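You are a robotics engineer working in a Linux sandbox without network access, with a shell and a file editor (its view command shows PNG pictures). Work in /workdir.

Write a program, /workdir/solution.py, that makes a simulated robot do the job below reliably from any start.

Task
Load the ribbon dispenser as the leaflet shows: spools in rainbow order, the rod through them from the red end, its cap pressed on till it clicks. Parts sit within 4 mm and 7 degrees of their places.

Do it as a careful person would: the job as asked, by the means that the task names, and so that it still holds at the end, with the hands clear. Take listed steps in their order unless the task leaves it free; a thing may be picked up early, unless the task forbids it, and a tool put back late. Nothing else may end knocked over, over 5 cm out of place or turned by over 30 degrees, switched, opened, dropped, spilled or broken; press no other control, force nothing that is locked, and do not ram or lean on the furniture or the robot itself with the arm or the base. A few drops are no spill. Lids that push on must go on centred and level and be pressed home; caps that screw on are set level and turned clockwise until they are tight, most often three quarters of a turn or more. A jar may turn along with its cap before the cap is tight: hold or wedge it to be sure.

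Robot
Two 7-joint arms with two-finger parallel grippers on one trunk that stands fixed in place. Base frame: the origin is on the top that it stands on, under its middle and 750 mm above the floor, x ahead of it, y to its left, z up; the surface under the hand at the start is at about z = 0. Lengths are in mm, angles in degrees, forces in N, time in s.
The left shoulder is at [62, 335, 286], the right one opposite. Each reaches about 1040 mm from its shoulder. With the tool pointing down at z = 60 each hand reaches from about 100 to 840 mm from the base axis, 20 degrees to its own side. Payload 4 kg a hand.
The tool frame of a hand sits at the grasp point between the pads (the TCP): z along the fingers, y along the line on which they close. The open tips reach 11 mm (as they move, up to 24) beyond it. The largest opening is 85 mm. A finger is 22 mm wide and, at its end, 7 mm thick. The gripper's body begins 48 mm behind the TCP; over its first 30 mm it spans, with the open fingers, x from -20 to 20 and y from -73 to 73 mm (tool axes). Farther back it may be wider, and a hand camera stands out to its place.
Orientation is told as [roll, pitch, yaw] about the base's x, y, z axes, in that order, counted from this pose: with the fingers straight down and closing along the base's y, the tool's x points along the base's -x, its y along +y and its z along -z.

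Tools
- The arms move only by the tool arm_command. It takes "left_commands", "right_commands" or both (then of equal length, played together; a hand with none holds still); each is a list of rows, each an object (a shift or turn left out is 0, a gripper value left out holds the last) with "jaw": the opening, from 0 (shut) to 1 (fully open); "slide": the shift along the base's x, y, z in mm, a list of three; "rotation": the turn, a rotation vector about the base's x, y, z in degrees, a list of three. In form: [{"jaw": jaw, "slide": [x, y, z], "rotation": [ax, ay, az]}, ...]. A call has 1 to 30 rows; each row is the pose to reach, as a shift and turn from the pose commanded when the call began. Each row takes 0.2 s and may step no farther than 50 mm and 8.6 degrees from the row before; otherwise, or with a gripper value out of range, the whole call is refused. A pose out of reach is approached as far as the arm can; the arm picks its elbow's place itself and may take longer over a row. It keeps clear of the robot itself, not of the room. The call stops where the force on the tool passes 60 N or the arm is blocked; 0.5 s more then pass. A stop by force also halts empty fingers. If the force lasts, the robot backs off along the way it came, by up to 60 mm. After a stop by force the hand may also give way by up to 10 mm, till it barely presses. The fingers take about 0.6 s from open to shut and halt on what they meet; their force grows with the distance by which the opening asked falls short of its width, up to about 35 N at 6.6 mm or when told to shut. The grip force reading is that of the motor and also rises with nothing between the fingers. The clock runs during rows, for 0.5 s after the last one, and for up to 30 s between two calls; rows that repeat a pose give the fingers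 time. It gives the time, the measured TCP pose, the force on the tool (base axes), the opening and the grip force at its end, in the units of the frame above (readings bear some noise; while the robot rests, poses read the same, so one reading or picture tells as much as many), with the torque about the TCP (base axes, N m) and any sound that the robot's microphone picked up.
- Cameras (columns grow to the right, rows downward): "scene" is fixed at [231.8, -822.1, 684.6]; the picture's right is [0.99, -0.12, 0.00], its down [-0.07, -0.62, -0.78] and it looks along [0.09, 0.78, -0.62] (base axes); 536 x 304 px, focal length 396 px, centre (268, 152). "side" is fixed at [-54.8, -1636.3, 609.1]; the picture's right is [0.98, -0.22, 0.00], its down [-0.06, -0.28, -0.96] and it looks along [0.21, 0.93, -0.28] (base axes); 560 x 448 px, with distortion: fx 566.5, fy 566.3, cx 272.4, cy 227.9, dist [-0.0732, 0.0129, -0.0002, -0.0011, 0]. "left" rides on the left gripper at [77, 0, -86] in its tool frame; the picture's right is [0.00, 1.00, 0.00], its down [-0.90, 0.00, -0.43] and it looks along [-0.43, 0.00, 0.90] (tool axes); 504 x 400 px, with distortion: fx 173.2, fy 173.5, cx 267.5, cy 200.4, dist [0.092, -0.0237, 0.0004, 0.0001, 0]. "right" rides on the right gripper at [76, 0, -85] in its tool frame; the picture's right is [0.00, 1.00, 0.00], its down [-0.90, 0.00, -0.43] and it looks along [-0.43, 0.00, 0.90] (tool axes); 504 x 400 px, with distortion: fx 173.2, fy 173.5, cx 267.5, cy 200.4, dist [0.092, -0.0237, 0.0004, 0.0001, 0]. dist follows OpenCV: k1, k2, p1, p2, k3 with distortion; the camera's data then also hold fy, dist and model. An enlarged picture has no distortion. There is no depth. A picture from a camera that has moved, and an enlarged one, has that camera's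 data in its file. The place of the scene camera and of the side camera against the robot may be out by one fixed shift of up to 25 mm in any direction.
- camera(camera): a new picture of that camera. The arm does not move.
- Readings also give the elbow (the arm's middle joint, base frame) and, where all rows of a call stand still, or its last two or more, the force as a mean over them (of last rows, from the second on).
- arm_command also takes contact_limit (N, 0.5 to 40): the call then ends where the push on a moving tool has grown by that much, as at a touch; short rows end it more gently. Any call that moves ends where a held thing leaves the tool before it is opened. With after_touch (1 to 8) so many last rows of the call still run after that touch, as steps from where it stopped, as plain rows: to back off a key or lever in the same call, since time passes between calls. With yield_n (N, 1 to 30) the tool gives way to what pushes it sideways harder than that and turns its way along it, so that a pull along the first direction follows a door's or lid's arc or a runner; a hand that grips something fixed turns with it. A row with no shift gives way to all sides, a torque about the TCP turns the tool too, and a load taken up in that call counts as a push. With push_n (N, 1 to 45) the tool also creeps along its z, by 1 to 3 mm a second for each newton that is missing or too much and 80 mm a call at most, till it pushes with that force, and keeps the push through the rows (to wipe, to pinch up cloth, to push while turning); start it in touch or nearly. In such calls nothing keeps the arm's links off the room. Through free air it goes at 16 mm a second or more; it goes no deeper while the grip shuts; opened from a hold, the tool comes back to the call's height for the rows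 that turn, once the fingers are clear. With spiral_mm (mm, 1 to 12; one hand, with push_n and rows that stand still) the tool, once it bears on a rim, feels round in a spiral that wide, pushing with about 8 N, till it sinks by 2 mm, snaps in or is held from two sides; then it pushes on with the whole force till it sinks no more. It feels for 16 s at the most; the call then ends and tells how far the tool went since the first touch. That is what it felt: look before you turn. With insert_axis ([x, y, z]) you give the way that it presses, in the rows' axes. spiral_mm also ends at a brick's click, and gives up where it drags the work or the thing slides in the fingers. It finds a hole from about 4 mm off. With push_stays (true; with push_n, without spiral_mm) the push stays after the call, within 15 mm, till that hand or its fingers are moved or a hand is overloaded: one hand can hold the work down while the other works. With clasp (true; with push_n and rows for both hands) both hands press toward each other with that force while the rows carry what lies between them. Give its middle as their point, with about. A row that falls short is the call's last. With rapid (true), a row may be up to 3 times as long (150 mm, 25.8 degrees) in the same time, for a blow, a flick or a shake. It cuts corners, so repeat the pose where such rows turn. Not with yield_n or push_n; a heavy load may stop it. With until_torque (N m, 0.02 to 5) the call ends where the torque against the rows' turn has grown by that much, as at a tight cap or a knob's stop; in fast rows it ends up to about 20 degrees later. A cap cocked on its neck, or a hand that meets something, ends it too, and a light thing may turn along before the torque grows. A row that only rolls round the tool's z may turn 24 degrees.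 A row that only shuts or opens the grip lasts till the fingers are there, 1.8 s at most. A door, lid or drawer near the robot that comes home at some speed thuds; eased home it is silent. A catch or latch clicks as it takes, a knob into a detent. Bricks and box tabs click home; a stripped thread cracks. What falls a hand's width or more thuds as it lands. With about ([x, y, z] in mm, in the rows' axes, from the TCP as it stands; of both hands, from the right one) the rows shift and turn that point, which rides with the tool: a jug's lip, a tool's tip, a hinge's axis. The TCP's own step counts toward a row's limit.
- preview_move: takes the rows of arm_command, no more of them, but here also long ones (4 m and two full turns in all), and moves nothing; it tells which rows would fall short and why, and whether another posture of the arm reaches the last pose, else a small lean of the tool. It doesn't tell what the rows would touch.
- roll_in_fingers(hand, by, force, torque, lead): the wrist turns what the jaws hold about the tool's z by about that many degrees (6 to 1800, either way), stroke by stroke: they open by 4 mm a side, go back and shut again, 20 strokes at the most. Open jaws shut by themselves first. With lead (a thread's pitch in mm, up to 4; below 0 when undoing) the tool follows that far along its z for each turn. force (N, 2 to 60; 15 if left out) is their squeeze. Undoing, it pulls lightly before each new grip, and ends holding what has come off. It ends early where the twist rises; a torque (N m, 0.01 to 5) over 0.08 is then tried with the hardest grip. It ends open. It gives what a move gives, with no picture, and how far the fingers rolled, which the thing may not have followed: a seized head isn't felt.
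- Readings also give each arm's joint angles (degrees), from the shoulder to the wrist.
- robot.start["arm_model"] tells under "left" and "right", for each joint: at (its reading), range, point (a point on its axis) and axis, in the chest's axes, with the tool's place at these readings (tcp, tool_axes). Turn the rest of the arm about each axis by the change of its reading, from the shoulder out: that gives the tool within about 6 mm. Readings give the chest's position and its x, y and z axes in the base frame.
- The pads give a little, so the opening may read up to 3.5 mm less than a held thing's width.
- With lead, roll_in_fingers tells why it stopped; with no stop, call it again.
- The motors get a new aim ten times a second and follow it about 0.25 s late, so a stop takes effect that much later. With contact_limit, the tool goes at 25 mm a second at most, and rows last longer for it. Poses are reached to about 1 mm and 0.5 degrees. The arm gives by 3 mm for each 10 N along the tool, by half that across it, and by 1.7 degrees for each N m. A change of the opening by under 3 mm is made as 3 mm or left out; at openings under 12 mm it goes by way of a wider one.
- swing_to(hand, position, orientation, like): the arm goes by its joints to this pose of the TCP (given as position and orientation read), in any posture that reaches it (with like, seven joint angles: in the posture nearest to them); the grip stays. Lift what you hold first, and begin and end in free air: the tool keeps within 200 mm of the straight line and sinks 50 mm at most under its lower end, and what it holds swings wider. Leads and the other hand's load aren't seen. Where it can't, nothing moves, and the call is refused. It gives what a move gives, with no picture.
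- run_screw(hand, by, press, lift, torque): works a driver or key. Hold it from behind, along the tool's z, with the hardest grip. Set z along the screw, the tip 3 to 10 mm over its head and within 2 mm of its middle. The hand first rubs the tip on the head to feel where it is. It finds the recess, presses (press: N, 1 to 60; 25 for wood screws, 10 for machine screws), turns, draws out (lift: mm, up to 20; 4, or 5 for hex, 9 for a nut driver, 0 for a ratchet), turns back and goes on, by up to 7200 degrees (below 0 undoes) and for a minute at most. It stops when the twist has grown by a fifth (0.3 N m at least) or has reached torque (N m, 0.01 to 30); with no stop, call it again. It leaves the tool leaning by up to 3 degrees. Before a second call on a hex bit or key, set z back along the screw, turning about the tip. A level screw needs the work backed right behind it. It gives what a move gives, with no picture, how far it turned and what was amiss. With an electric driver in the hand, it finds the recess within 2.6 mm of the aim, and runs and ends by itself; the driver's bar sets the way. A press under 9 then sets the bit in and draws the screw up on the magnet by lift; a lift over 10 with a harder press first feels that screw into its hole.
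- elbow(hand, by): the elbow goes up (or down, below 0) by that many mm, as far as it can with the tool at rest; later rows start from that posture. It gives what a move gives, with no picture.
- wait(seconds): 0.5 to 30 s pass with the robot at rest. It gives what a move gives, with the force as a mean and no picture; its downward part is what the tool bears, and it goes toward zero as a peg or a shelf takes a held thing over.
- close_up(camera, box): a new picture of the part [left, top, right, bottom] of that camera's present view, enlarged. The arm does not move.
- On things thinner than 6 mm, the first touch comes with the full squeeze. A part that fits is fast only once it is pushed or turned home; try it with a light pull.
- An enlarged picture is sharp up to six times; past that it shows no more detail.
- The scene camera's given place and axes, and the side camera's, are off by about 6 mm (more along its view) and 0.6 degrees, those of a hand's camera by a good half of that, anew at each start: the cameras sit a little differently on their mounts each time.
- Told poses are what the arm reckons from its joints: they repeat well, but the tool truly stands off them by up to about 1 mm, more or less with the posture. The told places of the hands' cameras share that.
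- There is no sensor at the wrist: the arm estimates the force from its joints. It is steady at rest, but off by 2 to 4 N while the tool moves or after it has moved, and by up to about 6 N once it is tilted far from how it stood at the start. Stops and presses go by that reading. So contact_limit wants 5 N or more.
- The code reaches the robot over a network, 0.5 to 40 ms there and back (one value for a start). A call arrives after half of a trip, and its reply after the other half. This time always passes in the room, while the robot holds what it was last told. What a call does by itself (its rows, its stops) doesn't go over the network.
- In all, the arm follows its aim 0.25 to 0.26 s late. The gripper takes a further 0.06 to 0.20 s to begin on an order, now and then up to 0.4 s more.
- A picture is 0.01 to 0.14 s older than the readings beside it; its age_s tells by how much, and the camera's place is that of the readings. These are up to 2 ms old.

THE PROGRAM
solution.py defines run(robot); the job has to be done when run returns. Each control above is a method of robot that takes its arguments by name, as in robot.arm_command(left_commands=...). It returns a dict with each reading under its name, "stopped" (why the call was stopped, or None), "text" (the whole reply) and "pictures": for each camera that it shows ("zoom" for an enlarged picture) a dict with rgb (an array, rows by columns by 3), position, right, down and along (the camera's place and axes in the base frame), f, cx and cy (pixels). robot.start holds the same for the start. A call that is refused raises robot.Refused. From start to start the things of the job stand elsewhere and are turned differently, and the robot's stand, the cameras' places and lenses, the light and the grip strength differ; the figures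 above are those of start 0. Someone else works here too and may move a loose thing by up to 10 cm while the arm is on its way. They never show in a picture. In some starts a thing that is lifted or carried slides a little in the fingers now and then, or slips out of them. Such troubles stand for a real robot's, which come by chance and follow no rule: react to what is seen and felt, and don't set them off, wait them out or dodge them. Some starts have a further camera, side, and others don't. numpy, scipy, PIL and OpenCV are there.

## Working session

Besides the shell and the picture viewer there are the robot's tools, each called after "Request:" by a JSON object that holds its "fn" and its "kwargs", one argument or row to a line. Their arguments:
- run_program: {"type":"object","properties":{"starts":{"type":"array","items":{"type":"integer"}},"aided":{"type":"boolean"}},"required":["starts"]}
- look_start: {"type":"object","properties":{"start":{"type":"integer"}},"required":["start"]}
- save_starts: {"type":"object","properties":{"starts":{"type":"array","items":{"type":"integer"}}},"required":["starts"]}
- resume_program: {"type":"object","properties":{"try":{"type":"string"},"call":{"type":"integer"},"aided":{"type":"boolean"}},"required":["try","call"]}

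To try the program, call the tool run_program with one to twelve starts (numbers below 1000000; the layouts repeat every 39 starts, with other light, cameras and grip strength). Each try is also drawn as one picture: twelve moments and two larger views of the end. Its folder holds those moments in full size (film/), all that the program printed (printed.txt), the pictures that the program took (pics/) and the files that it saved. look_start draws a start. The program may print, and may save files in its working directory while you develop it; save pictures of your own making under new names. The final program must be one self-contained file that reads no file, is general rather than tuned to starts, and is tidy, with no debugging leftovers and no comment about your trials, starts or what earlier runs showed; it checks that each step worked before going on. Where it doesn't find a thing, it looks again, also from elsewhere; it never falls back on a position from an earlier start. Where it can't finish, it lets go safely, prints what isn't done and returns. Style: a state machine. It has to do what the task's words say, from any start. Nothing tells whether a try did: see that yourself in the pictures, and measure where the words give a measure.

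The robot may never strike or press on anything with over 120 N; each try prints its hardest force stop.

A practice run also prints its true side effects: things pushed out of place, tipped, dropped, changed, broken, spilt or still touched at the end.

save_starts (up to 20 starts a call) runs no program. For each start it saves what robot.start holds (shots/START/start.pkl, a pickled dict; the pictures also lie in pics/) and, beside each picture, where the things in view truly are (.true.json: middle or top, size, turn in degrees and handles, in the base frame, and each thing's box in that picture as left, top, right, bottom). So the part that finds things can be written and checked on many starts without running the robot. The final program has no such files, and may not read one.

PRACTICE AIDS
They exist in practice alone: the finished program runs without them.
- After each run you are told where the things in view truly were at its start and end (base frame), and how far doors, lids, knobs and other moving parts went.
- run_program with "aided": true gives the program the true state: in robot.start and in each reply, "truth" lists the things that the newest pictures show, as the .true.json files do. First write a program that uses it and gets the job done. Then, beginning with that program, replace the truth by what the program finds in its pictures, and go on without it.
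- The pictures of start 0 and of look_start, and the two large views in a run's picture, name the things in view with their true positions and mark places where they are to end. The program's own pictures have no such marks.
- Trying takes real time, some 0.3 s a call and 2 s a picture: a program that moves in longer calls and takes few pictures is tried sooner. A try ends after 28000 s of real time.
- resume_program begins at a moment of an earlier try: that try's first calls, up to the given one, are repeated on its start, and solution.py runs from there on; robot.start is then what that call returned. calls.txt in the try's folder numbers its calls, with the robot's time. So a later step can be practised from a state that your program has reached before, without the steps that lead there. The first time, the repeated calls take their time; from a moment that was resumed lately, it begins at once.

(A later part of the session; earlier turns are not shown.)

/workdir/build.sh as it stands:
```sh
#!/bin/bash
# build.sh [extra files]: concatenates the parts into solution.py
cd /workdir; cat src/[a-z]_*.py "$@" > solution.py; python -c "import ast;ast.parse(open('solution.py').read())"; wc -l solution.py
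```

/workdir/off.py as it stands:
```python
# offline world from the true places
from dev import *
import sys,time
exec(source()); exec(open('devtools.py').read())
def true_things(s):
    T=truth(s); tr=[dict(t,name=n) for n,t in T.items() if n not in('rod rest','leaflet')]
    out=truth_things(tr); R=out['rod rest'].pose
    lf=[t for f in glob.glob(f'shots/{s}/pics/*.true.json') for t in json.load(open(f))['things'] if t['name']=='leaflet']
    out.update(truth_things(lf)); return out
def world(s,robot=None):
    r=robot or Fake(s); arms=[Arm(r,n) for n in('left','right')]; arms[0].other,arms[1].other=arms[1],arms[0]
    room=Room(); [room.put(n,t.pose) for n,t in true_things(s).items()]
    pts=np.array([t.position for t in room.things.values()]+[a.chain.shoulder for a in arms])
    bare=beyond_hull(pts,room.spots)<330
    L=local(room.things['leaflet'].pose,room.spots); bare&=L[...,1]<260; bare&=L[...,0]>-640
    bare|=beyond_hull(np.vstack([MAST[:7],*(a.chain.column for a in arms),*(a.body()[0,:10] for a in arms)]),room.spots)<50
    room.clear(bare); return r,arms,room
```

```bash
cd /workdir && cat src/c_finding.py; cat tmp/lean3.py
```

```text
# ------------------------------------------------------------- finding things

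# Patterns are patches (x from, x to, y from, y to, weight) in a thing's own frame.
PATTERNS = {
    "dispenser": [(-120, 120, -40, 40, 0.2), (-120, 120, -40, -26, 0.15), (-120, 120, 26, 40, 0.15),
                  (-120, 120, -62, -46, -0.15), (-120, 120, 46, 62, -0.15),
                  (-148, -128, -40, 40, -0.1), (128, 148, -40, 40, -0.1)],
    "rod": [(15, 195, -4, 4, 0.4), (195, 266, -4, 4, 0.3), (15, 195, -36, -8, -0.15),
            (15, 195, 8, 36, -0.15), (200, 266, -20, -8, -0.1), (200, 266, 8, 20, -0.1),
            (-12, 10, -10, 10, -0.12), (272, 292, -5, 5, -0.08)]}
SEARCH_STEP = 4.0
SEARCH_AREA = grid((-200, -660), (312, 300), SEARCH_STEP)


def best_places(name, image, count=3):
    """The upright poses, with their scores, at which a thing's pattern fits a top view best."""
    step, spots = SEARCH_STEP, SEARCH_AREA
    radius = int(np.abs(PATTERNS[name]).max() * 1.08 / step)
    across = (np.indices((2 * radius + 1,) * 2).transpose(1, 2, 0) - radius) * step
    yaws, scores = np.arange(0, 180 if name == "dispenser" else 360, 3), []
    for yaw in yaws:
        x, y = np.moveaxis(across @ turn(yaw * Z)[:2, :2], 2, 0)
        kernel = np.zeros(x.shape, np.float32)
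        for x0, x1, y0, y1, weight in PATTERNS[name]:
            patch = ((np.minimum(x - x0, x1 - x) / step + 0.5).clip(0, 1)
                     * (np.minimum(y - y0, y1 - y) / step + 0.5).clip(0, 1))
            kernel += weight * patch / patch.sum()
        scores.append(cv2.filter2D(image, -1, kernel, borderType=cv2.BORDER_CONSTANT))
    best, turned, places = np.max(scores, axis=0), np.argmax(scores, axis=0), []
    for _ in range(count):
        cell = np.unravel_index(best.argmax(), best.shape)
        places.append((best[cell], make_pose(spots[cell], turn(yaws[turned[cell]] * Z))))
        best[np.linalg.norm(spots - spots[cell], axis=2) < 50] = -1
    return places


def paleness(tones):
    """How light and how yellow tones are, which tells the pale wood from the brown."""
    return 0.6 * tones[:, 2] - 6 * (tones[:, 0] + tones[:, 1])


def pale_wood_view(pictures, height, covers):
    """A top view of how much paler than the table each spot at that height is."""
    spots = SEARCH_AREA + height * Z
    total, weights = np.zeros((2, *spots.shape[:2]), np.float32)
    for picture in pictures:
        seen = picture.shows(spots.reshape(-1, 3), covers).reshape(total.shape)
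        tones = picture.sample(picture.tones, spots[seen])
        wood = is_wood(tones) & ~has_colour(tones, "orange")
        pale = paleness(tones)
        pale = np.where(wood, pale - np.median(pale[wood]) if wood.any() else 0, 0)
        weight = np.linalg.norm(spots[seen] - picture.eye, axis=1) ** -4
        total[seen] += weight * 1e10 * pale.clip(-0.4, 1.2)
        weights[seen] += weight * 1e10
    return total / np.maximum(weights, 0.01)


def lacks_knob(pictures, pose, covers):
    """Whether a rod is seen to be as pale at its knob's place as on its shaft."""
    points = placed(pose, lattice((0,), (0,), (-6, 0, 6, 25, 40, 55)))
    steps = [np.diff(paleness(picture.sample(picture.tones, points)).reshape(2, 3).mean(axis=1))
             for picture in pictures
             if picture.shows(points, covers).all() and picture.scale(points[0]) > 0.35]
    return bool(steps) and np.median(steps) < 0.45


def best_fit(fits, quality, count):
    """The best fit, if it is of more than this quality and has more than so many points."""
    return max((fit for fit in fits if fit.quality > quality and fit.count > count),
               key=lambda fit: fit.quality, default=None)


def parallax(pictures, pose, covers):
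    """The widest angle between two of the lines along which the pictures show a rod."""
    rod = placed(pose, lattice((0,), (0,), range(0, 261, 20)))
    lines = [picture.eye - rod[4] for picture in pictures
             if picture.shows(rod, covers).mean() > 0.4 and picture.scale(rod[4]) > 0.3]
    return max((angle(a, b) for a, b in product(lines, lines)), default=0)


def radius_of(name):
    return CAP_RADIUS if name == "cap" else SPOOL_RADIUS


def on_table(thing):
    """Whether a spool or the cap stands on the table on one of its faces."""
    return abs(thing.axis[2]) > 0.99 and thing.position[2] < 16


def on_rest(pose):
    """Whether a rod's pose is level at the height of its rest."""
    return np.allclose(placed(pose, [0 * Z, ROD_TIP * Z])[:, 2], ROD_REST_HEIGHT, atol=0.1)


def blobs(picture, name):
    """The middles of the patches in a thing's colour that are about as big as it on the table."""
    white, found = washed_out(picture.tones) & (name in ("pink", "yellow")), []
    for glare in (False, True):
        mask = has_colour(picture.tones, name, glare=glare) | (white & glare)
        mask = cv2.morphologyEx(mask.astype(np.uint8), cv2.MORPH_OPEN, np.ones((2, 2)))
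        _, _, stats, middles = cv2.connectedComponentsWithStats(mask)
        for area, middle in zip(stats[1:, cv2.CC_STAT_AREA], middles[1:] - 0.5):
            point = picture.on_level(middle, 17)[0]
            full = np.pi * (radius_of(name) * picture.scale(point)) ** 2
            if (max(0.15 * full, 10) < area < 5 * full and picture.shows(point[None])[0]
                    and all(np.linalg.norm(middle - other) > 2 for _, other in found)):
                found.append((abs(np.log(area / full)), middle))
    return [middle for _, middle in sorted(found, key=lambda patch: patch[0])[:8]]


def paint_of(picture, thing, covers):
    """The tones of a spool's or the cap's painted spots; None if few of them are in view."""
    points = placed(thing.pose, thing.shape.paint)
    facing = (unit(picture.eye - points) * (thing.shape.facing @ thing.pose[:3, :3].T)).sum(axis=1)
    points = points[facing > 0.3]
    seen = picture.shows(points, [cover for cover in covers if cover.name != "rod"], skin=-2.5)
    enough = seen.sum() >= max(15, 0.2 * len(points))
    return picture.sample(picture.tones, points[seen]) if enough else None


def colour_share(picture, thing, covers, glare=False):
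    """The share of a spool or of the cap that shows its colour; None if little is in view.

    It tends to a half where glare washes the colour out altogether.
    """
    tones = paint_of(picture, thing, covers)
    if tones is None:
        return None
    match = has_colour(tones, thing.name, shaded=True, glare=glare)
    return (match.sum() + 4) / ((match | ~washed_out(tones)).sum() + 8)


def miscoloured(picture, thing, covers):
    """Whether a spool on the table shows another's colour; pink may be a pale red."""
    tones = paint_of(picture, thing, covers)
    return thing.name != "cap" and tones is not None and on_table(thing) and any(
        has_colour(tones, name, glare=True).mean() > 0.25
        for name in RAINBOW if name not in (thing.name, "pink"))


def stands_out(picture, name, fit, covers):
    """Whether a spool or the cap shows its colour, and a ring round it does not.

    A pale colour counts only within a clear outline.
    """
    thing = Thing(name, fit.pose)
    ring = placed(aimed(thing.position, picture.eye - thing.position),
                  circle(radius_of(name) + 12, 0, 24))
    around = has_colour(picture.sample(picture.tones, ring), name).mean()
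    return (colour_share(picture, thing, covers, fit.quality > 0.68) or 0) > 0.6 and around < 0.2


def resting_poses(picture, name, pixel, heights=()):
    """How a spool or the cap at a pixel may lie: poses, with the freedoms of their fits.

    The first is the way it was laid out; at the given heights it may lie in any way.
    """
    def at(height):
        return picture.on_level(pixel, height)[0]

    half, ways = (CAP_HALF, 2) if name == "cap" else (SPOOL_HALF, 1)
    slide = [9 * X, 9 * Y]
    poses = [(aimed(at(half), up), freedoms(slide)) for up in (Z, -Z)[:ways]]
    poses += [(aimed(at(radius_of(name)), axis), freedoms(slide, [18 * Z]))
              for axis in circle(1, 0, 12)[:6 * ways]]
    if name == "cap":
        poses += [(aimed(at(BEVEL_HEIGHT), axis), freedoms(slide, [25 * Z]))
                  for axis in circle(1, -1, 8)]
    for height, axis in product(heights, [Z, *circle(1, 0, 8)[:4 * ways], *circle(1, 1, 6)]):
        pose = aimed(at(height), axis)
        poses.append((pose, freedoms(9 * np.eye(3), 24 * pose[:3, :2].T)))
    return poses


def label_evidence(pictures, pose, covers):
    """Above zero if the dispenser's label is seen where this pose has it, below if opposite.

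    The label, teal with white letters, lacks the redness of the wood.
    """
    evidence = 0.0
    for picture, side in product(pictures, (-1, 1)):
        points = placed(pose, lattice(range(-44, 45, 4), (side * SIDE_OUTSIDE,), (12, 17, 22)))
        facing = unit(picture.eye - points.mean(axis=0)) @ pose[:3, 1] * side
        seen = picture.shows(points, covers)
        if facing * picture.scale(points.mean(axis=0)) > 0.15 and seen.sum() > 25:
            share = (picture.sample(picture.tones, points[seen])[:, 0] < 0.1).mean()
            evidence -= side * seen.mean() * (1.0 if share > 0.6 else -0.4 if share < 0.1 else 0.0)
    return evidence


from rp import *
import glob
def test(run):
    log=open(f'runs/{run}/log.txt').read().splitlines()
    ns=[int(re.search(r'#(\d+)',l).group(1)) for l in log if 'LOSE rod' in l]
    if not ns: return
    R=Rec(run)
    for n0 in ns:
        R.restore(n0); R.eyes.album=[]
        if not any(f'#{n0} STATE recover' in l for l in log): R.eyes.album=[R.pic(n) for n in R.looks() if n<=n0][-1:]
        R.room.things.setdefault('rod',Thing('rod',make_pose((0,0,0)))); R.eyes.lose('rod')
        for a in R.arms: a.load=None
        out=[]
        for k,n in enumerate([n for n in R.looks() if n>n0][:8]):
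            R.eyes.notice(R.pic(n))
            if R.room.knows('rod'):
                p=R.room.things['rod'].pose; c=placed(p,[127.5*Z])[0]; tr=None
                for j in range(n,0,-1):
                    tr=next((t['centre'] for t in R.calls[j][2].get('truth',[]) if t['name']=='wooden rod'),None)
                    if tr: break
                print(run,n0,'look',k+1,n,'knob z %.1f tip z %.1f'%(p[2,3],placed(p,[ROD_TIP*Z])[0,2]),'err',c-tr if tr else None); break
        else: print(run,n0,'not found in',k+1)
for run in sys.argv[1:]: test(run)
```

Request:
{"fn": "run_program", "kwargs": {
  "starts": [347,348,340,346,353,354],
  "aided": true
}}

```text
start 347: the program ran to its end; ended at 603 s after 337 calls; force stops 0; side effects: none; picture: runs/032_start347/film.png
truly, at the start (base frame, mm): ribbon dispenser middle [276.0, -124.0, 29.0], turned -76.0 degrees; red spool middle [229.0, -343.0, 11.0], turned 56.0 degrees; orange spool middle [402.0, 169.0, 11.0], turned 120.0 degrees; yellow spool middle [216.0, -441.0, 11.0], turned 58.0 degrees; green spool middle [195.0, 128.0, 11.0], turned -83.0 degrees; teal spool middle [256.0, 201.0, 11.0], turned -91.0 degrees; blue spool middle [392.0, -424.0, 11.0], turned -38.0 degrees; purple spool middle [327.0, 88.0, 11.0], turned 64.0 degrees; pink spool middle [555.0, -395.0, 11.0], turned 7.0 degrees; wooden rod middle [388.0, -98.0, 28.0], turned -166.0 degrees; end cap middle [448.0, -347.0, 13.0], turned 106.0 degrees; leaflet middle [581.0, -51.0, 133.0], turned -76.0 degrees; rod rest middle [384.0, -83.0, 15.0], turned -76.0 degrees; flameless candle middle [465.0, -745.0, 32.0], turned -79.0 degrees; candle cup middle [367.0, -764.0, 9.0], turned -79.0 degrees; corner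 post middle [421.0, -855.0, 80.0], turned 11.0 degrees
truly, at the end (base frame, mm): ribbon dispenser middle [278.0, -124.0, 29.0], turned -77.0 degrees; red spool middle [257.0, -30.0, 39.0], turned -167.0 degrees; orange spool middle [263.0, -57.0, 40.0], turned -167.0 degrees; yellow spool middle [269.0, -84.0, 39.0], turned -167.0 degrees; green spool middle [275.0, -110.0, 40.0], turned -167.0 degrees; teal spool middle [281.0, -137.0, 39.0], turned 13.0 degrees; blue spool middle [287.0, -164.0, 40.0], turned 13.0 degrees; purple spool middle [293.0, -191.0, 39.0], turned 13.0 degrees; pink spool middle [299.0, -217.0, 39.0], turned 13.0 degrees; wooden rod middle [276.0, -119.0, 39.0], turned -167.0 degrees; end cap middle [307.0, -255.0, 39.0], turned 13.0 degrees; rod rest middle [384.0, -83.0, 15.0], turned -77.0 degrees; leaflet middle [581.0, -51.0, 133.0], turned -76.0 degrees
aim (rod): test drop
aim (rod): test drop
aim (rod): test drop
Done: the spools are in rainbow order, the rod is through them and its cap is on.
t=603 calls=332 wall=602
peak MB 360 (-1, -1) (-1, -1) (-1, -1)

start 348: the program ran to its end; ended at 677 s after 334 calls; force stops 0; side effects: none; picture: runs/032_start348/film.png
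truly, at the start (base frame, mm): ribbon dispenser middle [295.0, -35.0, 29.0], turned -79.0 degrees; red spool middle [406.0, -380.0, 11.0], turned -27.0 degrees; orange spool middle [221.0, 197.0, 11.0], turned -118.0 degrees; yellow spool middle [326.0, -311.0, 11.0], turned -34.0 degrees; green spool middle [137.0, 63.0, 11.0], turned 111.0 degrees; teal spool middle [293.0, 372.0, 11.0], turned -97.0 degrees; blue spool middle [216.0, -339.0, 11.0], turned -102.0 degrees; purple spool middle [363.0, 282.0, 11.0], turned 109.0 degrees; pink spool middle [398.0, -211.0, 11.0], turned -79.0 degrees; wooden rod middle [409.0, -13.0, 28.0], turned -169.0 degrees; end cap middle [138.0, -118.0, 13.0], turned -157.0 degrees; leaflet middle [603.0, 25.0, 133.0], turned -79.0 degrees; rod rest middle [405.0, 2.0, 15.0], turned -79.0 degrees; flameless candle middle [465.0, -674.0, 32.0], turned -79.0 degrees; corner post middle [421.0, -785.0, 80.0], turned 11.0 degrees; candle cup middle [367.0, -693.0, 9.0], turned -79.0 degrees
truly, at the end (base frame, mm): ribbon dispenser middle [294.0, -34.0, 29.0], turned -79.0 degrees; red spool middle [276.0, 60.0, 39.0], turned 11.0 degrees; orange spool middle [281.0, 33.0, 39.0], turned -169.0 degrees; yellow spool middle [286.0, 6.0, 39.0], turned 11.0 degrees; green spool middle [292.0, -20.0, 39.0], turned -169.0 degrees; teal spool middle [297.0, -47.0, 39.0], turned 11.0 degrees; blue spool middle [303.0, -74.0, 39.0], turned 11.0 degrees; purple spool middle [308.0, -101.0, 39.0], turned 11.0 degrees; pink spool middle [313.0, -128.0, 39.0], turned 11.0 degrees; wooden rod middle [293.0, -28.0, 39.0], turned 11.0 degrees; end cap middle [321.0, -165.0, 39.0], turned 11.0 degrees; rod rest middle [406.0, 2.0, 15.0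], turned -80.0 degrees; leaflet middle [603.0, 25.0, 133.0], turned -79.0 degrees; flameless candle middle [465.0, -674.0, 32.0], turned -79.0 degrees; candle cup middle [367.0, -693.0, 9.0], turned -79.0 degrees; corner post middle [421.0, -785.0, 80.0], turned 11.0 degrees
aim (rod): test drop
aim (rod): test drop
set_down (rod): test drop
brace (cap): the arms are in each other's way
Done: the spools are in rainbow order, the rod is through them and its cap is on.
t=677 calls=329 wall=750
peak MB 346 (-1, -1) (-1, -1) (-1, -1)

start 340: the program ran to its end; ended at 547 s after 308 calls; force stops 0; side effects: none; picture: runs/032_start340/film.png
truly, at the start (base frame, mm): ribbon dispenser middle [250.0, -73.0, 29.0], turned 124.0 degrees; red spool middle [374.0, -284.0, 11.0], turned 130.0 degrees; orange spool middle [309.0, 213.0, 11.0], turned -159.0 degrees; yellow spool middle [151.0, -263.0, 11.0], turned -10.0 degrees; green spool middle [241.0, 123.0, 11.0], turned 8.0 degrees; teal spool middle [451.0, 356.0, 11.0], turned 27.0 degrees; blue spool middle [238.0, -217.0, 11.0], turned -156.0 degrees; purple spool middle [110.0, 201.0, 11.0], turned 84.0 degrees; pink spool middle [586.0, -285.0, 11.0], turned 117.0 degrees; wooden rod middle [435.0, -18.0, 28.0], turned -162.0 degrees; end cap middle [415.0, -212.0, 13.0], turned -88.0 degrees; leaflet middle [624.0, 43.0, 133.0], turned -72.0 degrees; rod rest middle [430.0, -4.0, 15.0], turned -72.0 degrees; flameless candle middle [501.0, -639.0, 32.0], turned -79.0 degrees; candle cup middle [402.0, -658.0, 9.0], turned -79.0 degrees; corner post middle [456.0, -749.0, 80.0], turned 11.0 degrees
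truly, at the end (base frame, mm): ribbon dispenser middle [247.0, -73.0, 29.0], turned 123.0 degrees; red spool middle [299.0, -154.0, 39.0], turned -147.0 degrees; orange spool middle [284.0, -131.0, 39.0], turned -147.0 degrees; yellow spool middle [269.0, -108.0, 39.0], turned -147.0 degrees; green spool middle [254.0, -85.0, 39.0], turned 33.0 degrees; teal spool middle [239.0, -62.0, 39.0], turned 33.0 degrees; blue spool middle [224.0, -39.0, 39.0], turned -147.0 degrees; purple spool middle [209.0, -15.0, 39.0], turned 33.0 degrees; pink spool middle [194.0, 8.0, 39.0], turned 33.0 degrees; wooden rod middle [250.0, -78.0, 39.0], turned 33.0 degrees; end cap middle [173.0, 39.0, 39.0], turned 33.0 degrees; rod rest middle [430.0, -4.0, 15.0], turned -72.0 degrees; leaflet middle [624.0, 43.0, 133.0], turned -72.0 degrees; burner cap middle [287.0, 828.0, 185.0], turned -79.0 degrees
aim (rod): test drop
aim (rod): test drop
aim (rod): test drop
Done: the spools are in rainbow order, the rod is through them and its cap is on.
t=547 calls=306 wall=542
peak MB 348 (-1, -1) (-1, -1) (-1, -1)

start 346: the program ran to its end; ended at 637 s after 344 calls; force stops 0; side effects: none; picture: runs/032_start346/film.png
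truly, at the start (base frame, mm): ribbon dispenser middle [187.0, -188.0, 29.0], turned -135.0 degrees; red spool middle [408.0, -327.0, 11.0], turned -5.0 degrees; orange spool middle [199.0, -22.0, 11.0], turned 79.0 degrees; yellow spool middle [507.0, -405.0, 11.0], turned 127.0 degrees; green spool middle [340.0, 175.0, 11.0], turned 64.0 degrees; teal spool middle [313.0, 311.0, 11.0], turned -38.0 degrees; blue spool middle [225.0, -285.0, 11.0], turned -107.0 degrees; purple spool middle [218.0, 182.0, 11.0], turned 56.0 degrees; pink spool middle [315.0, -223.0, 11.0], turned 139.0 degrees; wooden rod middle [432.0, -93.0, 28.0], turned -171.0 degrees; end cap middle [209.0, -391.0, 13.0], turned -28.0 degrees; flameless candle middle [501.0, -709.0, 32.0], turned -79.0 degrees; leaflet middle [627.0, -60.0, 133.0], turned -81.0 degrees; candle cup middle [403.0, -729.0, 9.0], turned -79.0 degrees; corner post middle [456.0, -820.0, 80.0], turned 11.0 degrees; corner post middle [397.0, -831.0, 80.0], turned -79.0 degrees
truly, at the end (base frame, mm): ribbon dispenser middle [272.0, -127.0, 29.0], turned -88.0 degrees; red spool middle [269.0, -31.0, 39.0], turned 2.0 degrees; orange spool middle [270.0, -59.0, 39.0], turned 2.0 degrees; yellow spool middle [271.0, -86.0, 39.0], turned 2.0 degrees; green spool middle [272.0, -113.0, 39.0], turned 2.0 degrees; teal spool middle [272.0, -141.0, 40.0], turned 2.0 degrees; blue spool middle [273.0, -169.0, 39.0], turned -178.0 degrees; purple spool middle [274.0, -195.0, 39.0], turned 2.0 degrees; pink spool middle [275.0, -223.0, 39.0], turned -178.0 degrees; wooden rod middle [272.0, -122.0, 39.0], turned 2.0 degrees; end cap middle [276.0, -261.0, 39.0], turned 2.0 degrees; rod rest middle [430.0, -78.0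, 15.0], turned -80.0 degrees; leaflet middle [627.0, -60.0, 133.0], turned -81.0 degrees
aim (rod): test drop
aim (rod): test drop
aim (rod): test drop
Done: the spools are in rainbow order, the rod is through them and its cap is on.
t=636 calls=341 wall=654
peak MB 356 (-1, -1) (-1, -1) (-1, -1)

start 353: the program ran to its end; ended at 782 s after 382 calls; force stops 0; side effects: none; picture: runs/032_start353/film.png
truly, at the start (base frame, mm): ribbon dispenser middle [258.0, -143.0, 29.0], turned -77.0 degrees; red spool middle [470.0, -475.0, 11.0], turned 168.0 degrees; orange spool middle [437.0, 246.0, 11.0], turned -119.0 degrees; yellow spool middle [229.0, -521.0, 11.0], turned 111.0 degrees; green spool middle [373.0, 142.0, 11.0], turned -42.0 degrees; teal spool middle [176.0, 156.0, 11.0], turned -81.0 degrees; blue spool middle [193.0, -314.0, 11.0], turned -36.0 degrees; purple spool middle [96.0, 216.0, 11.0], turned 5.0 degrees; pink spool middle [434.0, -376.0, 11.0], turned -32.0 degrees; wooden rod middle [370.0, -117.0, 28.0], turned -167.0 degrees; end cap middle [287.0, -350.0, 13.0], turned 88.0 degrees; leaflet middle [563.0, -73.0, 133.0], turned -77.0 degrees; rod rest middle [366.0, -103.0, 15.0], turned -77.0 degrees; flameless candle middle [430.0, -780.0, 32.0], turned -79.0 degrees
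truly, at the end (base frame, mm): ribbon dispenser middle [257.0, -143.0, 29.0], turned -77.0 degrees; red spool middle [234.0, -49.0, 39.0], turned -167.0 degrees; orange spool middle [241.0, -76.0, 39.0], turned -167.0 degrees; yellow spool middle [247.0, -103.0, 39.0], turned -167.0 degrees; green spool middle [254.0, -130.0, 39.0], turned 13.0 degrees; teal spool middle [260.0, -156.0, 39.0], turned 13.0 degrees; blue spool middle [266.0, -184.0, 39.0], turned 13.0 degrees; purple spool middle [273.0, -211.0, 39.0], turned -167.0 degrees; pink spool middle [279.0, -237.0, 39.0], turned -167.0 degrees; wooden rod middle [255.0, -138.0, 39.0], turned -167.0 degrees; end cap middle [288.0, -273.0, 39.0], turned -167.0 degrees; rod rest middle [367.0, -103.0, 15.0], turned -77.0 degrees; leaflet middle [569.0, -71.0, 133.0], turned -79.0 degrees; burner grate middle [99.0, 663.0, 185.0], turned -79.0 degrees
seat (orange): stopped (right hand): the held thing left the tool; the commanded pose is now the measured one
aim (rod): test drop
aim (rod): test drop
aim (rod): test drop
aim (rod): no arm has a free way there
Done: the spools are in rainbow order, the rod is through them and its cap is on.
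t=782 calls=382 wall=932
peak MB 367 (-1, -1) (-1, -1) (-1, -1)

start 354: the program ran to its end; ended at 642 s after 337 calls; force stops 0; side effects: none; picture: runs/032_start354/film.png
truly, at the start (base frame, mm): ribbon dispenser middle [174.0, -89.0, 29.0], turned 43.0 degrees; red spool middle [366.0, -397.0, 11.0], turned -150.0 degrees; orange spool middle [314.0, 333.0, 11.0], turned -124.0 degrees; yellow spool middle [322.0, -250.0, 11.0], turned -83.0 degrees; green spool middle [218.0, 141.0, 11.0], turned 27.0 degrees; teal spool middle [323.0, 186.0, 11.0], turned -114.0 degrees; blue spool middle [485.0, -355.0, 11.0], turned 117.0 degrees; purple spool middle [415.0, 348.0, 11.0], turned 81.0 degrees; pink spool middle [336.0, -72.0, 11.0], turned 82.0 degrees; wooden rod middle [444.0, 23.0, 28.0], turned -169.0 degrees; end cap middle [431.0, -241.0, 13.0], turned -131.0 degrees; leaflet middle [638.0, 61.0, 133.0], turned -79.0 degrees; rod rest middle [440.0, 37.0, 15.0], turned -79.0 degrees
truly, at the end (base frame, mm): ribbon dispenser middle [328.0, -100.0, 29.0], turned 104.0 degrees; red spool middle [351.0, -193.0, 39.0], turned 14.0 degrees; orange spool middle [344.0, -167.0, 39.0], turned -166.0 degrees; yellow spool middle [337.0, -140.0, 39.0], turned 14.0 degrees; green spool middle [331.0, -114.0, 39.0], turned 14.0 degrees; teal spool middle [324.0, -86.0, 39.0], turned -166.0 degrees; blue spool middle [318.0, -60.0, 39.0], turned -166.0 degrees; purple spool middle [311.0, -32.0, 39.0], turned -166.0 degrees; pink spool middle [304.0, -5.0, 39.0], turned 14.0 degrees; wooden rod middle [329.0, -105.0, 39.0], turned 14.0 degrees; end cap middle [295.0, 30.0, 39.0], turned -166.0 degrees; rod rest middle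 [440.0, 37.0, 15.0], turned -79.0 degrees; leaflet middle [638.0, 61.0, 133.0], turned -79.0 degrees; flameless candle middle [501.0, -639.0, 32.0], turned -79.0 degrees; corner post middle [456.0, -749.0, 80.0], turned 11.0 degrees; candle cup middle [402.0, -658.0, 9.0], turned -79.0 degrees
aim (rod): test drop
aim (rod): test drop
aim (rod): test drop
Done: the spools are in rainbow order, the rod is through them and its cap is on.
t=642 calls=336 wall=649
peak MB 370 (-1, -1) (-1, -1) (-1, -1)
```

```bash
cd /workdir && grep -l "STATE review" runs/032*/log.txt; ./lg 032_start347 032_start353
```

```text
== 032_start347
  28.8 #13 STATE find_label red
 367.8 #200   ! TEST DROP rod [292.1  26.7 144.8]
 370.1 #201    ! arm_command  ['heard: thud'] [array([-0.2,  1. ,  2. ]), array([ 1.3,  0.1, -0.9])]
 370.1 #201 SETBACK test drop
 370.1 #201   LOSE rod [('knob', 0.52, 49), ('rod', 0.78, 108), ('knob', 0.52, 49)]
 370.1 #201 STATE search rod
 372.4 #203 STATE search rod
 410.2 #219   ! TEST DROP rod [250.4 221.8 106.3]
 412.6 #220    ! arm_command  ['heard: thud'] [array([0.4, 0.6, 2.6]), array([-0.4, -1.7, -0.5])]
 412.6 #220 SETBACK test drop
 412.6 #220   LOSE rod [('knob', 0.67, 47), ('rod', 0.84, 145), ('knob', 0.67, 47)]
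 412.6 #220 STATE search rod
 420.1 #224 STATE search rod
 445.4 #235   ! TEST DROP rod [314.9 253.5 150.6]
 447.5 #236 SETBACK test drop
 447.5 #236   LOSE rod [('knob', 0.58, 49), ('rod', 0.78, 104), ('knob', 0.57, 49)]
 447.5 #236 STATE search rod
 450.4 #238 STATE search rod
 459.1 #241 STATE search rod
 588.2 #321    ! arm_command  ['heard: snap'] [array([-3. , 13.2,  4.9]), array([  1.7, -17.9,  -0.4])]
 603.2 #332 STATE finish None
 603.2 #332 END wall 602 [array([ 1.1, -1.4,  0.8,  0.3,  0.2, -0.1]), array([ 2. ,  2.7, -5.1, -0.3, -0.2, -0.1])]
== 032_start353
  25.6 #13 STATE find_label red
  92.5 #48    ! swing_to stopped (right hand): the held thing left the tool; the commanded pose [] [array([ 1.3, -0.7, -0.4]), array([1.5, 0.7, 0.2])]
  92.5 #48 SETBACK stopped (right hand): the held thing left the tool; the commanded pose is now the measured one
  92.5 #48   LOSE orange [('dispenser', 0.83, 170), ('red', 0.86, 93), ('orange', 0.95, 116)]
  95.9 #51 STATE search orange
 281.6 #146   LOSE cap [('dispenser', 0.39, 246), ('pink', 0.75, 122), ('cap', 0.16, 110)]
 390.5 #204   ! TEST DROP rod [192.5 222.5  90.4]
 392.6 #205    ! arm_command  ['heard: thud'] [array([ 0.9, -1.6, -1.4]), array([-0.5,  1.6, -1.5])]
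 392.6 #205 SETBACK test drop
 392.6 #205   LOSE rod [('knob', 0.47, 49), ('rod', 0.64, 95), ('knob', 0.47, 49)]
 392.6 #205 STATE search rod
 395.6 #207 STATE search rod
 400.4 #209 STATE search rod
 405.0 #211 STATE search rod
 435.4 #226   ! TEST DROP rod [181.  211.9 109.4]
 437.8 #227    ! arm_command  ['heard: thud'] [array([-0.2, -1. ,  0.3]), array([ 0.6,  1.1, -2. ])]
 437.8 #227 SETBACK test drop
 437.8 #227   LOSE rod [('knob', 0.47, 49), ('rod', 0.81, 110), ('knob', 0.49, 49)]
 437.8 #227 STATE search rod
 440.2 #229 STATE search rod
 450.2 #233 STATE search rod
 454.7 #235 STATE search rod
 460.6 #237 STATE search rod
 471.9 #240 STATE search rod
 496.2 #250   ! TEST DROP rod [199.7 243.5 142. ]
```

```bash
cd /workdir && W=150 N=40 ./lg 031_start347; grep -n "STATE" runs/031_start347/log.txt | sed -n 30,70p
```

```text
== 031_start347
  31.0 #13 STATE find_label red
  48.3 #22    ! arm_command stopped in row 2 (left hand): the force on the tool changed by as much [] [array([ 1.7, -0.3,  5.1]), array([1.3, 0.2, 0.2
  48.3 #22 SETBACK stopped in row 2 (left hand): the force on the tool changed by as much as was asked; the commanded pose now lies on the row's line,
  57.4 #30    ! arm_command stopped in row 2 (left hand): the force on the tool changed by as much [] [array([-0.5,  0.7,  3.7]), array([1.2, 0.1, 0.2
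  57.4 #30 SETBACK stopped in row 2 (left hand): the force on the tool changed by as much as was asked; the commanded pose now lies on the row's line,
  66.5 #38    ! arm_command stopped in row 2 (left hand): the force on the tool changed by as much [] [array([-0.9, -1.1,  5.3]), array([1.3, 0.4, 0.3
  66.5 #38 SETBACK stopped in row 2 (left hand): the force on the tool changed by as much as was asked; the commanded pose now lies on the row's line,
  75.9 #46    ! arm_command stopped in row 2 (left hand): the force on the tool changed by as much [] [array([ 0.3, -1. ,  4.7]), array([1.2, 0.3, 0.2
  75.9 #46 SETBACK stopped in row 2 (left hand): the force on the tool changed by as much as was asked; the commanded pose now lies on the row's line,
  85.1 #54    ! arm_command stopped in row 2 (left hand): the force on the tool changed by as much [] [array([1. , 0.8, 4.3]), array([1. , 0.1, 0.3])]
  85.1 #54 SETBACK stopped in row 2 (left hand): the force on the tool changed by as much as was asked; the commanded pose now lies on the row's line,
  94.6 #62    ! arm_command stopped in row 2 (left hand): the force on the tool changed by as much [] [array([-2. ,  1.4,  4.3]), array([1.1, 0.1, 0.5
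  94.6 #62 SETBACK stopped in row 2 (left hand): the force on the tool changed by as much as was asked; the commanded pose now lies on the row's line,
 104.0 #70    ! arm_command stopped in row 2 (left hand): the force on the tool changed by as much [] [array([ 0.6, -0.3,  4.7]), array([0.9, 0.1, 0.4
 104.0 #70 SETBACK stopped in row 2 (left hand): the force on the tool changed by as much as was asked; the commanded pose now lies on the row's line,
 113.4 #78    ! arm_command stopped in row 2 (left hand): the force on the tool changed by as much [] [array([-1.4,  0. ,  3.9]), array([1.1, 0.6, 0.3
 113.4 #78 SETBACK stopped in row 2 (left hand): the force on the tool changed by as much as was asked; the commanded pose now lies on the row's line,
 122.9 #86    ! arm_command stopped in row 2 (left hand): the force on the tool changed by as much [] [array([0.5, 1.3, 4.5]), array([1.2, 0.4, 0.5])]
 122.9 #86 SETBACK stopped in row 2 (left hand): the force on the tool changed by as much as was asked; the commanded pose now lies on the row's line,
 132.8 #94    ! arm_command stopped in row 2 (left hand): the force on the tool changed by as much [] [array([ 0.2, -0.2,  3.3]), array([1.3, 0.2, 0.2
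 132.8 #94 SETBACK stopped in row 2 (left hand): the force on the tool changed by as much as was asked; the commanded pose now lies on the row's line,
 142.3 #102    ! arm_command stopped in row 3 (left hand): the force on the tool changed by as much [] [array([-0.3, -1.4,  3.6]), array([1.2, 0.2, 0.
 142.3 #102 SETBACK stopped in row 3 (left hand): the force on the tool changed by as much as was asked; the commanded pose now lies on the row's line
 152.0 #110    ! arm_command stopped in row 3 (left hand): the force on the tool changed by as much [] [array([-0.1, -0.1,  4.1]), array([1.3, 0.4, 0.
 152.0 #110 SETBACK stopped in row 3 (left hand): the force on the tool changed by as much as was asked; the commanded pose now lies on the row's line
 155.1 #113 STATE give_up red
 155.1 #113 END wall 142 [array([ 0.7, -1.8,  0.7,  0.2,  0.3, -0.1]), array([ 0.9,  1.6, -5. , -0.4, -0.1, -0. ])]
```

```bash
cd /workdir && cat mkres.py; sed -n 1,45p runs/031_start347/log.txt | cut -c1-170; sed -n 10,30p runs/031_start347/calls.txt | cut -c1-150; grep -n "_restore" -A16 devtools.py | head -40
```

```text
# mkres.py RUN call [extra files]: builds a solution that resumes from the last snapshot at or before that call
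import sys,pickle,zlib,base64,os
P=pickle.load(open(f'runs/{sys.argv[1]}/calls.pkl','rb')); c=[c for c in P if c[0]=='snap' and c[1]<=int(sys.argv[2])][-1]
blob=base64.b64encode(zlib.compress(pickle.dumps((P[0][1],c)))).decode()
open('tmp/res.py','w').write(f"\nimport zlib as _z, base64 as _b\n_RES=_pk.loads(_z.decompress(_b.b64decode('{blob}')))\n")
os.system('./build.sh devtools.py x_log.py tmp/res.py '+' '.join(sys.argv[3:])); print('resume at call',c[1],c[7]['state'],c[2])
   0.0 #0 STATE survey red
   0.0 #0   look cap:6.4 ora:3.9 pin:7.4 pur:3.1 | lost [] votes 0.0 
   0.0 #0   look blu:1.0 cap:3.0 pin:3.4 | lost [] votes 0.0 
   4.6 #1   reach left 2.6 [384.2  88.2 210.2] [ 2.3  5.6 -8. ] dq 3
   4.6 #2   look gre:2.8 ora:3.2 pur:2.7 tea:3.5 | lost [] votes 0.0 
   9.7 #3   reach left 1.7 [258.9  16.1 232.4] [-1.6  4.2 -8.9] dq 1
   9.7 #4   look gre:1.0 ora:0.8 pur:0.8 rod:1.4 tea:0.8 | lost [] votes 0.3 leaf
  15.3 #5   reach left 1.2 [444.7 101.3 241.5] [-0.7 -4.  -9.1] dq 2
  15.3 #6   look blu:2.5 cap:2.4 dis:1.2 gre:0.4 ora:0.7 pur:0.4 red:1.1 rod:1.2 tea:0.9 yel:3.3 | lost [] votes 0.7 leaf
  23.8 #8   reach right 1.2 [395.8 -83.2 211.1] [ 2.3 -5.6 -8. ] dq 0
  23.8 #9   look blu:4.7 cap:2.9 dis:5.1 pin:4.3 pur:5.8 red:6.7 rod:4.3 | lost [] votes 0.9 leaf
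  26.7 #10   reach right 1.8 [180.8 -15.2 233.4] [ 1.7 -4.2 -8.9] dq 2
  26.7 #11   look blu:2.4 cap:0.8 dis:1.0 gre:2.0 pin:1.4 red:1.2 yel:6.8 | lost [] votes 0.9 leaf
  31.0 #12   reach right 1.9 [471.6 -38.  255.5] [-1.8  1.7 -9.7] dq 2
  31.0 #13   look dis:2.1 gre:0.5 ora:1.5 pin:1.7 pur:1.5 red:4.5 rod:2.6 tea:0.6 | lost [] votes 1.3 leaf
  31.0 #13 STATE find_label red
  37.8 #15   reach left 0.7 [ 201.2 -131.6  160.6] [ 3.7  0.  -9.3] dq 1
  37.8 #16   look blu:3.0 cap:3.6 dis:0.4 gre:0.5 ora:2.4 pur:0.8 red:0.9 rod:2.7 tea:1.1 yel:2.3 | lost [] votes 2.3 leaf
  37.8 #16 STATE fetch red
  44.4 #18   reach left 6.6 [ 238.1 -338.9   89.3] [-6.1 -3.5 -7.1] dq 1
  45.5 #20   look red:0.6 yel:1.0 | lost [] votes 2.3 leaf
  48.3 #22    ! arm_command stopped in row 2 (left hand): the force on the tool changed by as much [] [array([ 1.7, -0.3,  5.1]), array([1.3, 0.2, 0.2])]
  48.3 #22   glide off [-0.7 -0.7 24.5] [-0.  -0.2  0. ]
  48.3 #22 SETBACK stopped in row 2 (left hand): the force on the tool changed by as much as was asked; the commanded pose now lies on the row's line, as far along as the
  48.3 #22 STATE recover red
  51.4 #25 STATE fetch red
  53.4 #26   reach left 6.7 [ 239.2 -337.7   89.6] [-6.1 -3.5 -7.1] dq 0
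  54.5 #28   look red:0.9 yel:1.3 | lost [] votes 2.3 leaf
  57.4 #30    ! arm_command stopped in row 2 (left hand): the force on the tool changed by as much [] [array([-0.5,  0.7,  3.7]), array([1.2, 0.1, 0.2])]
  57.4 #30   glide off [-1.4 -0.7 22.7] [-0.   0.1  0. ]
  57.4 #30 SETBACK stopped in row 2 (left hand): the force on the tool changed by as much as was asked; the commanded pose now lies on the row's line, as far along as the
  57.4 #30 STATE recover red
  60.5 #33 STATE fetch red
  62.4 #34   reach left 6.7 [ 239.7 -338.1   90. ] [-6.1 -3.5 -7.1] dq 1
  63.7 #36   look red:0.4 yel:0.6 | lost [] votes 2.3 leaf
  66.5 #38    ! arm_command stopped in row 2 (left hand): the force on the tool changed by as much [] [array([-0.9, -1.1,  5.3]), array([1.3, 0.4, 0.3])]
  66.5 #38   glide off [-1.3 -0.9 21.1] [ 0.1  0.2 -0. ]
  66.5 #38 SETBACK stopped in row 2 (left hand): the force on the tool changed by as much as was asked; the commanded pose now lies on the row's line, as far along as the
  66.5 #38 STATE recover red
  69.7 #41 STATE fetch red
  71.5 #42   reach left 6.7 [ 239.4 -338.1   89.6] [-6.1 -3.5 -7. ] dq 0
  73.0 #44   look red:0.8 yel:1.3 | lost [] votes 2.3 leaf
  75.9 #46    ! arm_command stopped in row 2 (left hand): the force on the tool changed by as much [] [array([ 0.3, -1. ,  4.7]), array([1.2, 0.3, 0.2])]
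  75.9 #46   glide off [-0.7 -1.5 20.7] [ 0.  -0.2 -0. ]
  75.9 #46 SETBACK stopped in row 2 (left hand): the force on the tool changed by as much as was asked; the commanded pose now lies on the row's line, as far along as the
10 26.7 s swing_to
11 26.7 s camera
12 31.0 s swing_to
13 31.0 s camera
14 34.8 s swing_to
15 37.8 s swing_to
16 37.8 s camera
17 42.5 s swing_to
18 44.4 s swing_to
19 45.5 s arm_command
20 45.5 s camera
21 46.8 s arm_command
22 48.3 s arm_command
23 49.4 s arm_command
24 50.3 s arm_command
25 51.4 s arm_command
26 53.4 s swing_to
27 54.5 s arm_command
28 54.5 s camera
29 55.8 s arm_command
30 57.4 s arm_command
16:def _restore(job,c):
17-    r=job.room; r.things={k:Thing(k,p) for k,p in c[3].items()}; r.fitted=dict(c[4]); r.lost=set(); r.clear(c[5]); job.part=c[2]
18-    for a,d in zip(job.arms,c[6]): a.lens.__dict__.update(d)
19-    if len(c)>7:
20-        x=c[7]; r.lost=set(x['lost']); r.stood=x['stood']; job.eyes.label_votes=x['votes']; job.eyes.sightings=[Sighting(*v) for v in x['sightings']]; job.eyes.moves.update(x['moves']); job.inspected=x['inspected']
21-        for a,l,cl in zip(job.arms,x['loads'],x['claims']): a.load=l and Thing(*l); a.claim=cl
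```

```bash
cd /workdir && ./py mkres.py 031_start347 16
```

```text
2773 solution.py
resume at call 16 fetch red
```

Request:
{"fn": "resume_program", "kwargs": {
  "try": "031_start347",
  "call": 16,
  "aided": true
}}

```text
start 347: the program ran to its end; ended at 586 s after 323 calls; force stops 0; side effects: none; picture: runs/033_start347/film.png
truly, at the start (base frame, mm): ribbon dispenser middle [276.0, -124.0, 29.0], turned -76.0 degrees; red spool middle [229.0, -343.0, 11.0], turned 56.0 degrees; orange spool middle [402.0, 169.0, 11.0], turned 120.0 degrees; yellow spool middle [216.0, -441.0, 11.0], turned 58.0 degrees; green spool middle [195.0, 128.0, 11.0], turned -83.0 degrees; teal spool middle [256.0, 201.0, 11.0], turned -91.0 degrees; blue spool middle [392.0, -424.0, 11.0], turned -38.0 degrees; purple spool middle [327.0, 88.0, 11.0], turned 64.0 degrees; pink spool middle [555.0, -395.0, 11.0], turned 7.0 degrees; wooden rod middle [388.0, -98.0, 28.0], turned -166.0 degrees; end cap middle [448.0, -347.0, 13.0], turned 106.0 degrees; leaflet middle [581.0, -51.0, 133.0], turned -76.0 degrees; rod rest middle [384.0, -83.0, 15.0], turned -76.0 degrees; flameless candle middle [465.0, -745.0, 32.0], turned -79.0 degrees; candle cup middle [367.0, -764.0, 9.0], turned -79.0 degrees; corner post middle [421.0, -855.0, 80.0], turned 11.0 degrees
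truly, at the end (base frame, mm): ribbon dispenser middle [226.0, -176.0, 29.0], turned -105.0 degrees; red spool middle [251.0, -84.0, 39.0], turned -15.0 degrees; orange spool middle [244.0, -110.0, 40.0], turned 165.0 degrees; yellow spool middle [237.0, -136.0, 39.0], turned -15.0 degrees; green spool middle [230.0, -163.0, 40.0], turned 165.0 degrees; teal spool middle [223.0, -190.0, 39.0], turned 165.0 degrees; blue spool middle [215.0, -217.0, 39.0], turned -15.0 degrees; purple spool middle [208.0, -243.0, 39.0], turned -15.0 degrees; pink spool middle [201.0, -269.0, 39.0], turned 165.0 degrees; wooden rod middle [227.0, -171.0, 39.0], turned 165.0 degrees; end cap middle [191.0, -306.0, 39.0], turned 165.0 degrees; rod rest middle [384.0, -83.0, 15.0], turned -76.0 degrees; flameless candle middle [465.0, -745.0, 32.0], turned -79.0 degrees; leaflet middle [581.0, -51.0, 133.0], turned -76.0 degrees; candle cup middle [367.0, -764.0, 9.0], turned -79.0 degrees
fetch (red): stopped in row 2 (left hand): the force on the tool changed by as much as was asked; the commanded pose now lies on the row's line, as far along as the tool got
Done: the spools are in rainbow order, the rod is through them and its cap is on.
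t=586 calls=313 wall=593
peak MB 328 (-1, -1) (-1, -1) (-1, -1)
```

```bash
cd /workdir && sed -n 1,32p runs/033_start347/log.txt | cut -c1-150; ./lg 033_start347
```

```text
   0.0 #0 STATE fetch red
  43.7 #2   reach left 6.6 [ 238.9 -338.7   89.5] [-6.1 -3.5 -7.1] dq 0
  45.0 #4   look red:0.7 yel:0.9 | lost [] votes 2.3 leaf
  48.1 #6    ! arm_command stopped in row 2 (left hand): the force on the tool changed by as much [] [array([ 1.1, -0.3,  3.8]), array([1.1, 0.3, 0.3]
  48.1 #6   glide off [-2.3 -2.7 21.1] [-0.   0.5  0.3]
  48.1 #6 SETBACK stopped in row 2 (left hand): the force on the tool changed by as much as was asked; the commanded pose now lies on the row's line, 
  48.1 #6 STATE recover red
  51.2 #9 STATE review red
  58.2 #12   reach right 0.6 [ 278.3 -381.7  134.4] [-5.7  1.6 -8.1] dq 1
  58.2 #13   look red:2.3 yel:1.7 | lost [] votes 2.3 leaf
  58.2 #13 STATE review red
  65.3 #16   reach left 0.8 [322.  -69.1 116.8] [-4.1 -2.3 -8.8] dq 1
  65.3 #17   LOSE dispenser [('dispenser', 0.12, 388), ('dispenser', 0.12, 349), ('dispenser', 0.04, 310)]
  65.3 #17   look gre:0.9 pur:0.6 rod:1.9 | lost [] votes 0.4 leaf
  65.3 #17 STATE review red
  71.7 #20   reach right 0.4 [ 387.4 -496.9  128.4] [-1.2  4.6 -8.8] dq 0
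  71.7 #21   look blu:1.0 cap:1.7 dis:0.4 gre:2.9 pin:1.7 red:1.5 yel:1.1 | lost [] votes 0.4 leaf
  71.7 #21 STATE find_label red
  76.3 #22   reach left 1.0 [ 156.8 -187.1  160.6] [ 3.6  0.  -9.3] dq 1
  76.3 #23   look blu:3.8 dis:1.5 gre:0.7 ora:3.0 pur:2.0 red:1.0 yel:2.2 | lost [] votes 1.4 leaf
  76.3 #23 STATE find_label red
  83.3 #25   reach right 2.2 [ 346.9 -252.8  106. ] [-6.   5.  -6.3] dq 0
  83.3 #26   look dis:1.2 gre:1.7 red:2.0 | lost [] votes 1.8 leaf
  83.3 #26 STATE fetch red
  88.1 #27   reach right 34.4 [ 232.3 -352.1   89. ] [-1.8  6.8 -7.1] dq 0
  89.2 #29   look cap:1.7 dis:1.4 pur:1.6 red:1.4 | lost [] votes 1.8 leaf
  94.4 #32   grip 49.9
  95.7 #33 STATE seat red
  95.7 #33 STATE set_down red
 102.8 #35   reach right 1.6 [260.6  68.3  90.5] [-6.8 -1.8 -7.1] dq 0
 102.8 #36   look dis:0.7 gre:1.1 tea:0.9 | lost [] votes 2.2 leaf
 102.8 #36   hold [('red', 0.91, 106), ('red', 0.91, 106)] [-0.5  0.4 -1.8] 1.7
== 033_start347
  48.1 #6    ! arm_command stopped in row 2 (left hand): the force on the tool changed by as much [] [array([ 1.1, -0.3,  3.8]), array([1.1, 0.3, 0.3])]
  48.1 #6 SETBACK stopped in row 2 (left hand): the force on the tool changed by as much as was asked; the commanded pose now lies on the row's line, as far along as the 
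  65.3 #17   LOSE dispenser [('dispenser', 0.12, 388), ('dispenser', 0.12, 349), ('dispenser', 0.04, 310)]
  71.7 #21 STATE find_label red
  76.3 #23 STATE find_label red
  95.7 #33 STATE set_down red
 435.0 #216 STATE relocate rod
 566.8 #300    ! arm_command  ['heard: snap'] [array([ 3. , 14. ,  4.3]), array([ -8.2, -20.4,   4.1])]
 585.5 #313 STATE finish None
 585.5 #313 END wall 593 [array([ 0.3, -1.6,  0.2,  0.2,  0.4,  0. ]), array([ 2.3,  4.4, -5.2,  0. , -0.3,  0.1])]
```

```bash
cd /workdir && cat simall.sh; head -20 sim.py; nproc
```

```text
export OMP_NUM_THREADS=1 OPENBLAS_NUM_THREADS=1; cd /workdir
(./py sim.py $1 $(seq 0 2 38) > tmp/s0.txt 2>&1 &  ./py sim.py $1 $(seq 1 2 38) > tmp/s1.txt 2>&1; wait); sort -n tmp/s0.txt tmp/s1.txt > tmp/s.txt
grep -E "recover|untangle|set_down|relocate|Error|cpu=[0-9]{3}" tmp/s.txt | cut -c1-230; wc -l < tmp/s.txt
# kinematic simulation of the whole job with perfect eyes: sim.py starts...
from off import *
import traceback
VERB='-v' in sys.argv
class Kin(Fake):
    def reply(s):
        o=dict(stopped=None,text='',heard='snap')
        for a in s.job.arms:
            p=a.chain.forward(s.q[a.name][None])[0][0]
            o.update({a.name+'_position':p[:3,3],a.name+'_orientation':Rotation.from_matrix(p[:3,:3]@TOOL_DOWN).as_euler('xyz',degrees=True),a.name+'_joint angles':s.q[a.name],a.name+'_force':np.zeros(3),a.name+'_finger_gap':s.g[a.name]})
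        return o
    def swing_to(s,hand,position,orientation,like):
        s.t+=2+np.abs(s.q[hand]-like).max()/40; s.q[hand]=np.array(like); return s.reply()
    def arm_command(s,**k):
        for a in s.job.arms:
            rows=k.get(a.name+'_commands')
            if not rows: continue
            p0=a.chain.forward(s.q[a.name][None])[0][0]; s.t+=.5+.2*len(rows)
            for r in rows:
                p=moved_by(p0,np.array([*r.get('slide',(0,0,0)),*r.get('rotation',(0,0,0))],float))
2
```

```bash
cd /workdir && cat src/a_shapes.py | sed -n 1,120p
```

```text
"""Loads the ribbon dispenser: eight spools in rainbow order, the rod, then its cap.

The hand cameras find and measure every part by fitting its outline. A planner with
a model of both arms picks the grasps, postures and paths. Job is the state machine.
Lengths are in mm, angles in degrees, poses are 4 x 4 matrices in the base frame.
"""
from collections import Counter, namedtuple
from contextlib import suppress
from copy import copy
from functools import cached_property, lru_cache
from itertools import product

import cv2
import numpy as np
from scipy import ndimage
from scipy.optimize import least_squares
from scipy.sparse.csgraph import dijkstra
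from scipy.spatial import ConvexHull
from scipy.spatial.distance import cdist
from scipy.spatial.transform import Rotation

RAINBOW = ("red", "orange", "yellow", "green", "teal", "blue", "purple", "pink")
X, Y, Z = np.eye(3)


class Setback(Exception):
    """A step did not work out; the state machine looks again and retries."""


class Bump(Setback):
    """A hand met something where the way seemed free."""


class NoWay(Setback):
    """The arms cannot get to where a step needs them."""


# ------------------------------------------------------------------ geometry

def unit(vectors):
    return vectors / np.maximum(np.linalg.norm(vectors, axis=-1, keepdims=True), 1e-9)


def turn(degrees):
    """The rotation matrix of a rotation vector."""
    return Rotation.from_rotvec(degrees, degrees=True).as_matrix()


def make_pose(position=(0, 0, 0), rotation=np.eye(3)):
    pose = np.tile(np.eye(4), (*np.shape(position)[:-1], 1, 1))
    pose[..., :3, :3], pose[..., :3, 3] = rotation, position
    return pose


def aimed(position, axis, hint=X):
    """A pose whose z lies along the axis and whose x is as near the hint as can be."""
    z = unit(np.asarray(axis, float))
    side = np.cross(z, hint)
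    y = unit(side if np.linalg.norm(side) > 1e-3 else np.cross(z, np.roll(hint, 1)))
    return make_pose(position, np.column_stack([np.cross(y, z), y, z]))


def shifted(pose, by):
    moved = np.array(pose)
    moved[..., :3, 3] += by
    return moved


def placed(pose, points):
    """Points of a frame, or of a stack of frames, told in the outer frame."""
    return np.asarray(points) @ np.swapaxes(pose[..., :3, :3], -1, -2) + pose[..., None, :3, 3]


def local(pose, points):
    return (np.asarray(points) - pose[:3, 3]) @ pose[:3, :3]


def difference(start, end):
    """The shift and the rotation vector that lead from one pose to another."""
    rotation = Rotation.from_matrix(end[:3, :3] @ start[:3, :3].T)
    return end[:3, 3] - start[:3, 3], rotation.as_rotvec(degrees=True)


def distance(a, b):
    return float(np.linalg.norm(a[:3, 3] - b[:3, 3]))


def angle(a, b):
    return float(np.degrees(np.arccos(np.clip(unit(a) @ unit(b), -1, 1))))


def circle(radius, z, count=16):
    t = np.linspace(0, 2 * np.pi, count, endpoint=False)
    return np.column_stack([radius * np.cos(t), radius * np.sin(t), np.full(count, z)])


def lattice(xs, ys, zs):
    return np.array(list(product(xs, ys, zs)), float)


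def grid(corner, counts, step):
    """Spots on the table, in rows along x and columns along y."""
    return np.dstack([np.indices(counts).transpose(1, 2, 0) * step + corner, np.zeros(counts)])


def beyond_hull(corners, spots):
    """How far spots lie, seen from above, outside the corners' hull."""
    sides = ConvexHull(corners[:, :2], qhull_options="QJ").equations
    return (spots[..., :2] @ sides[:, :2].T + sides[:, 2]).max(axis=-1)


def balls(centres, radius):
    centres = np.atleast_2d(centres)
    return np.column_stack([centres, np.full(len(centres), radius)])


def stroke(start, end, spacing=4.0):
    """Points along a straight edge, each followed by the edge's direction."""
    start, end = np.asarray(start, float), np.asarray(end, float)
    count = max(2, int(np.linalg.norm(end - start) / spacing))
```

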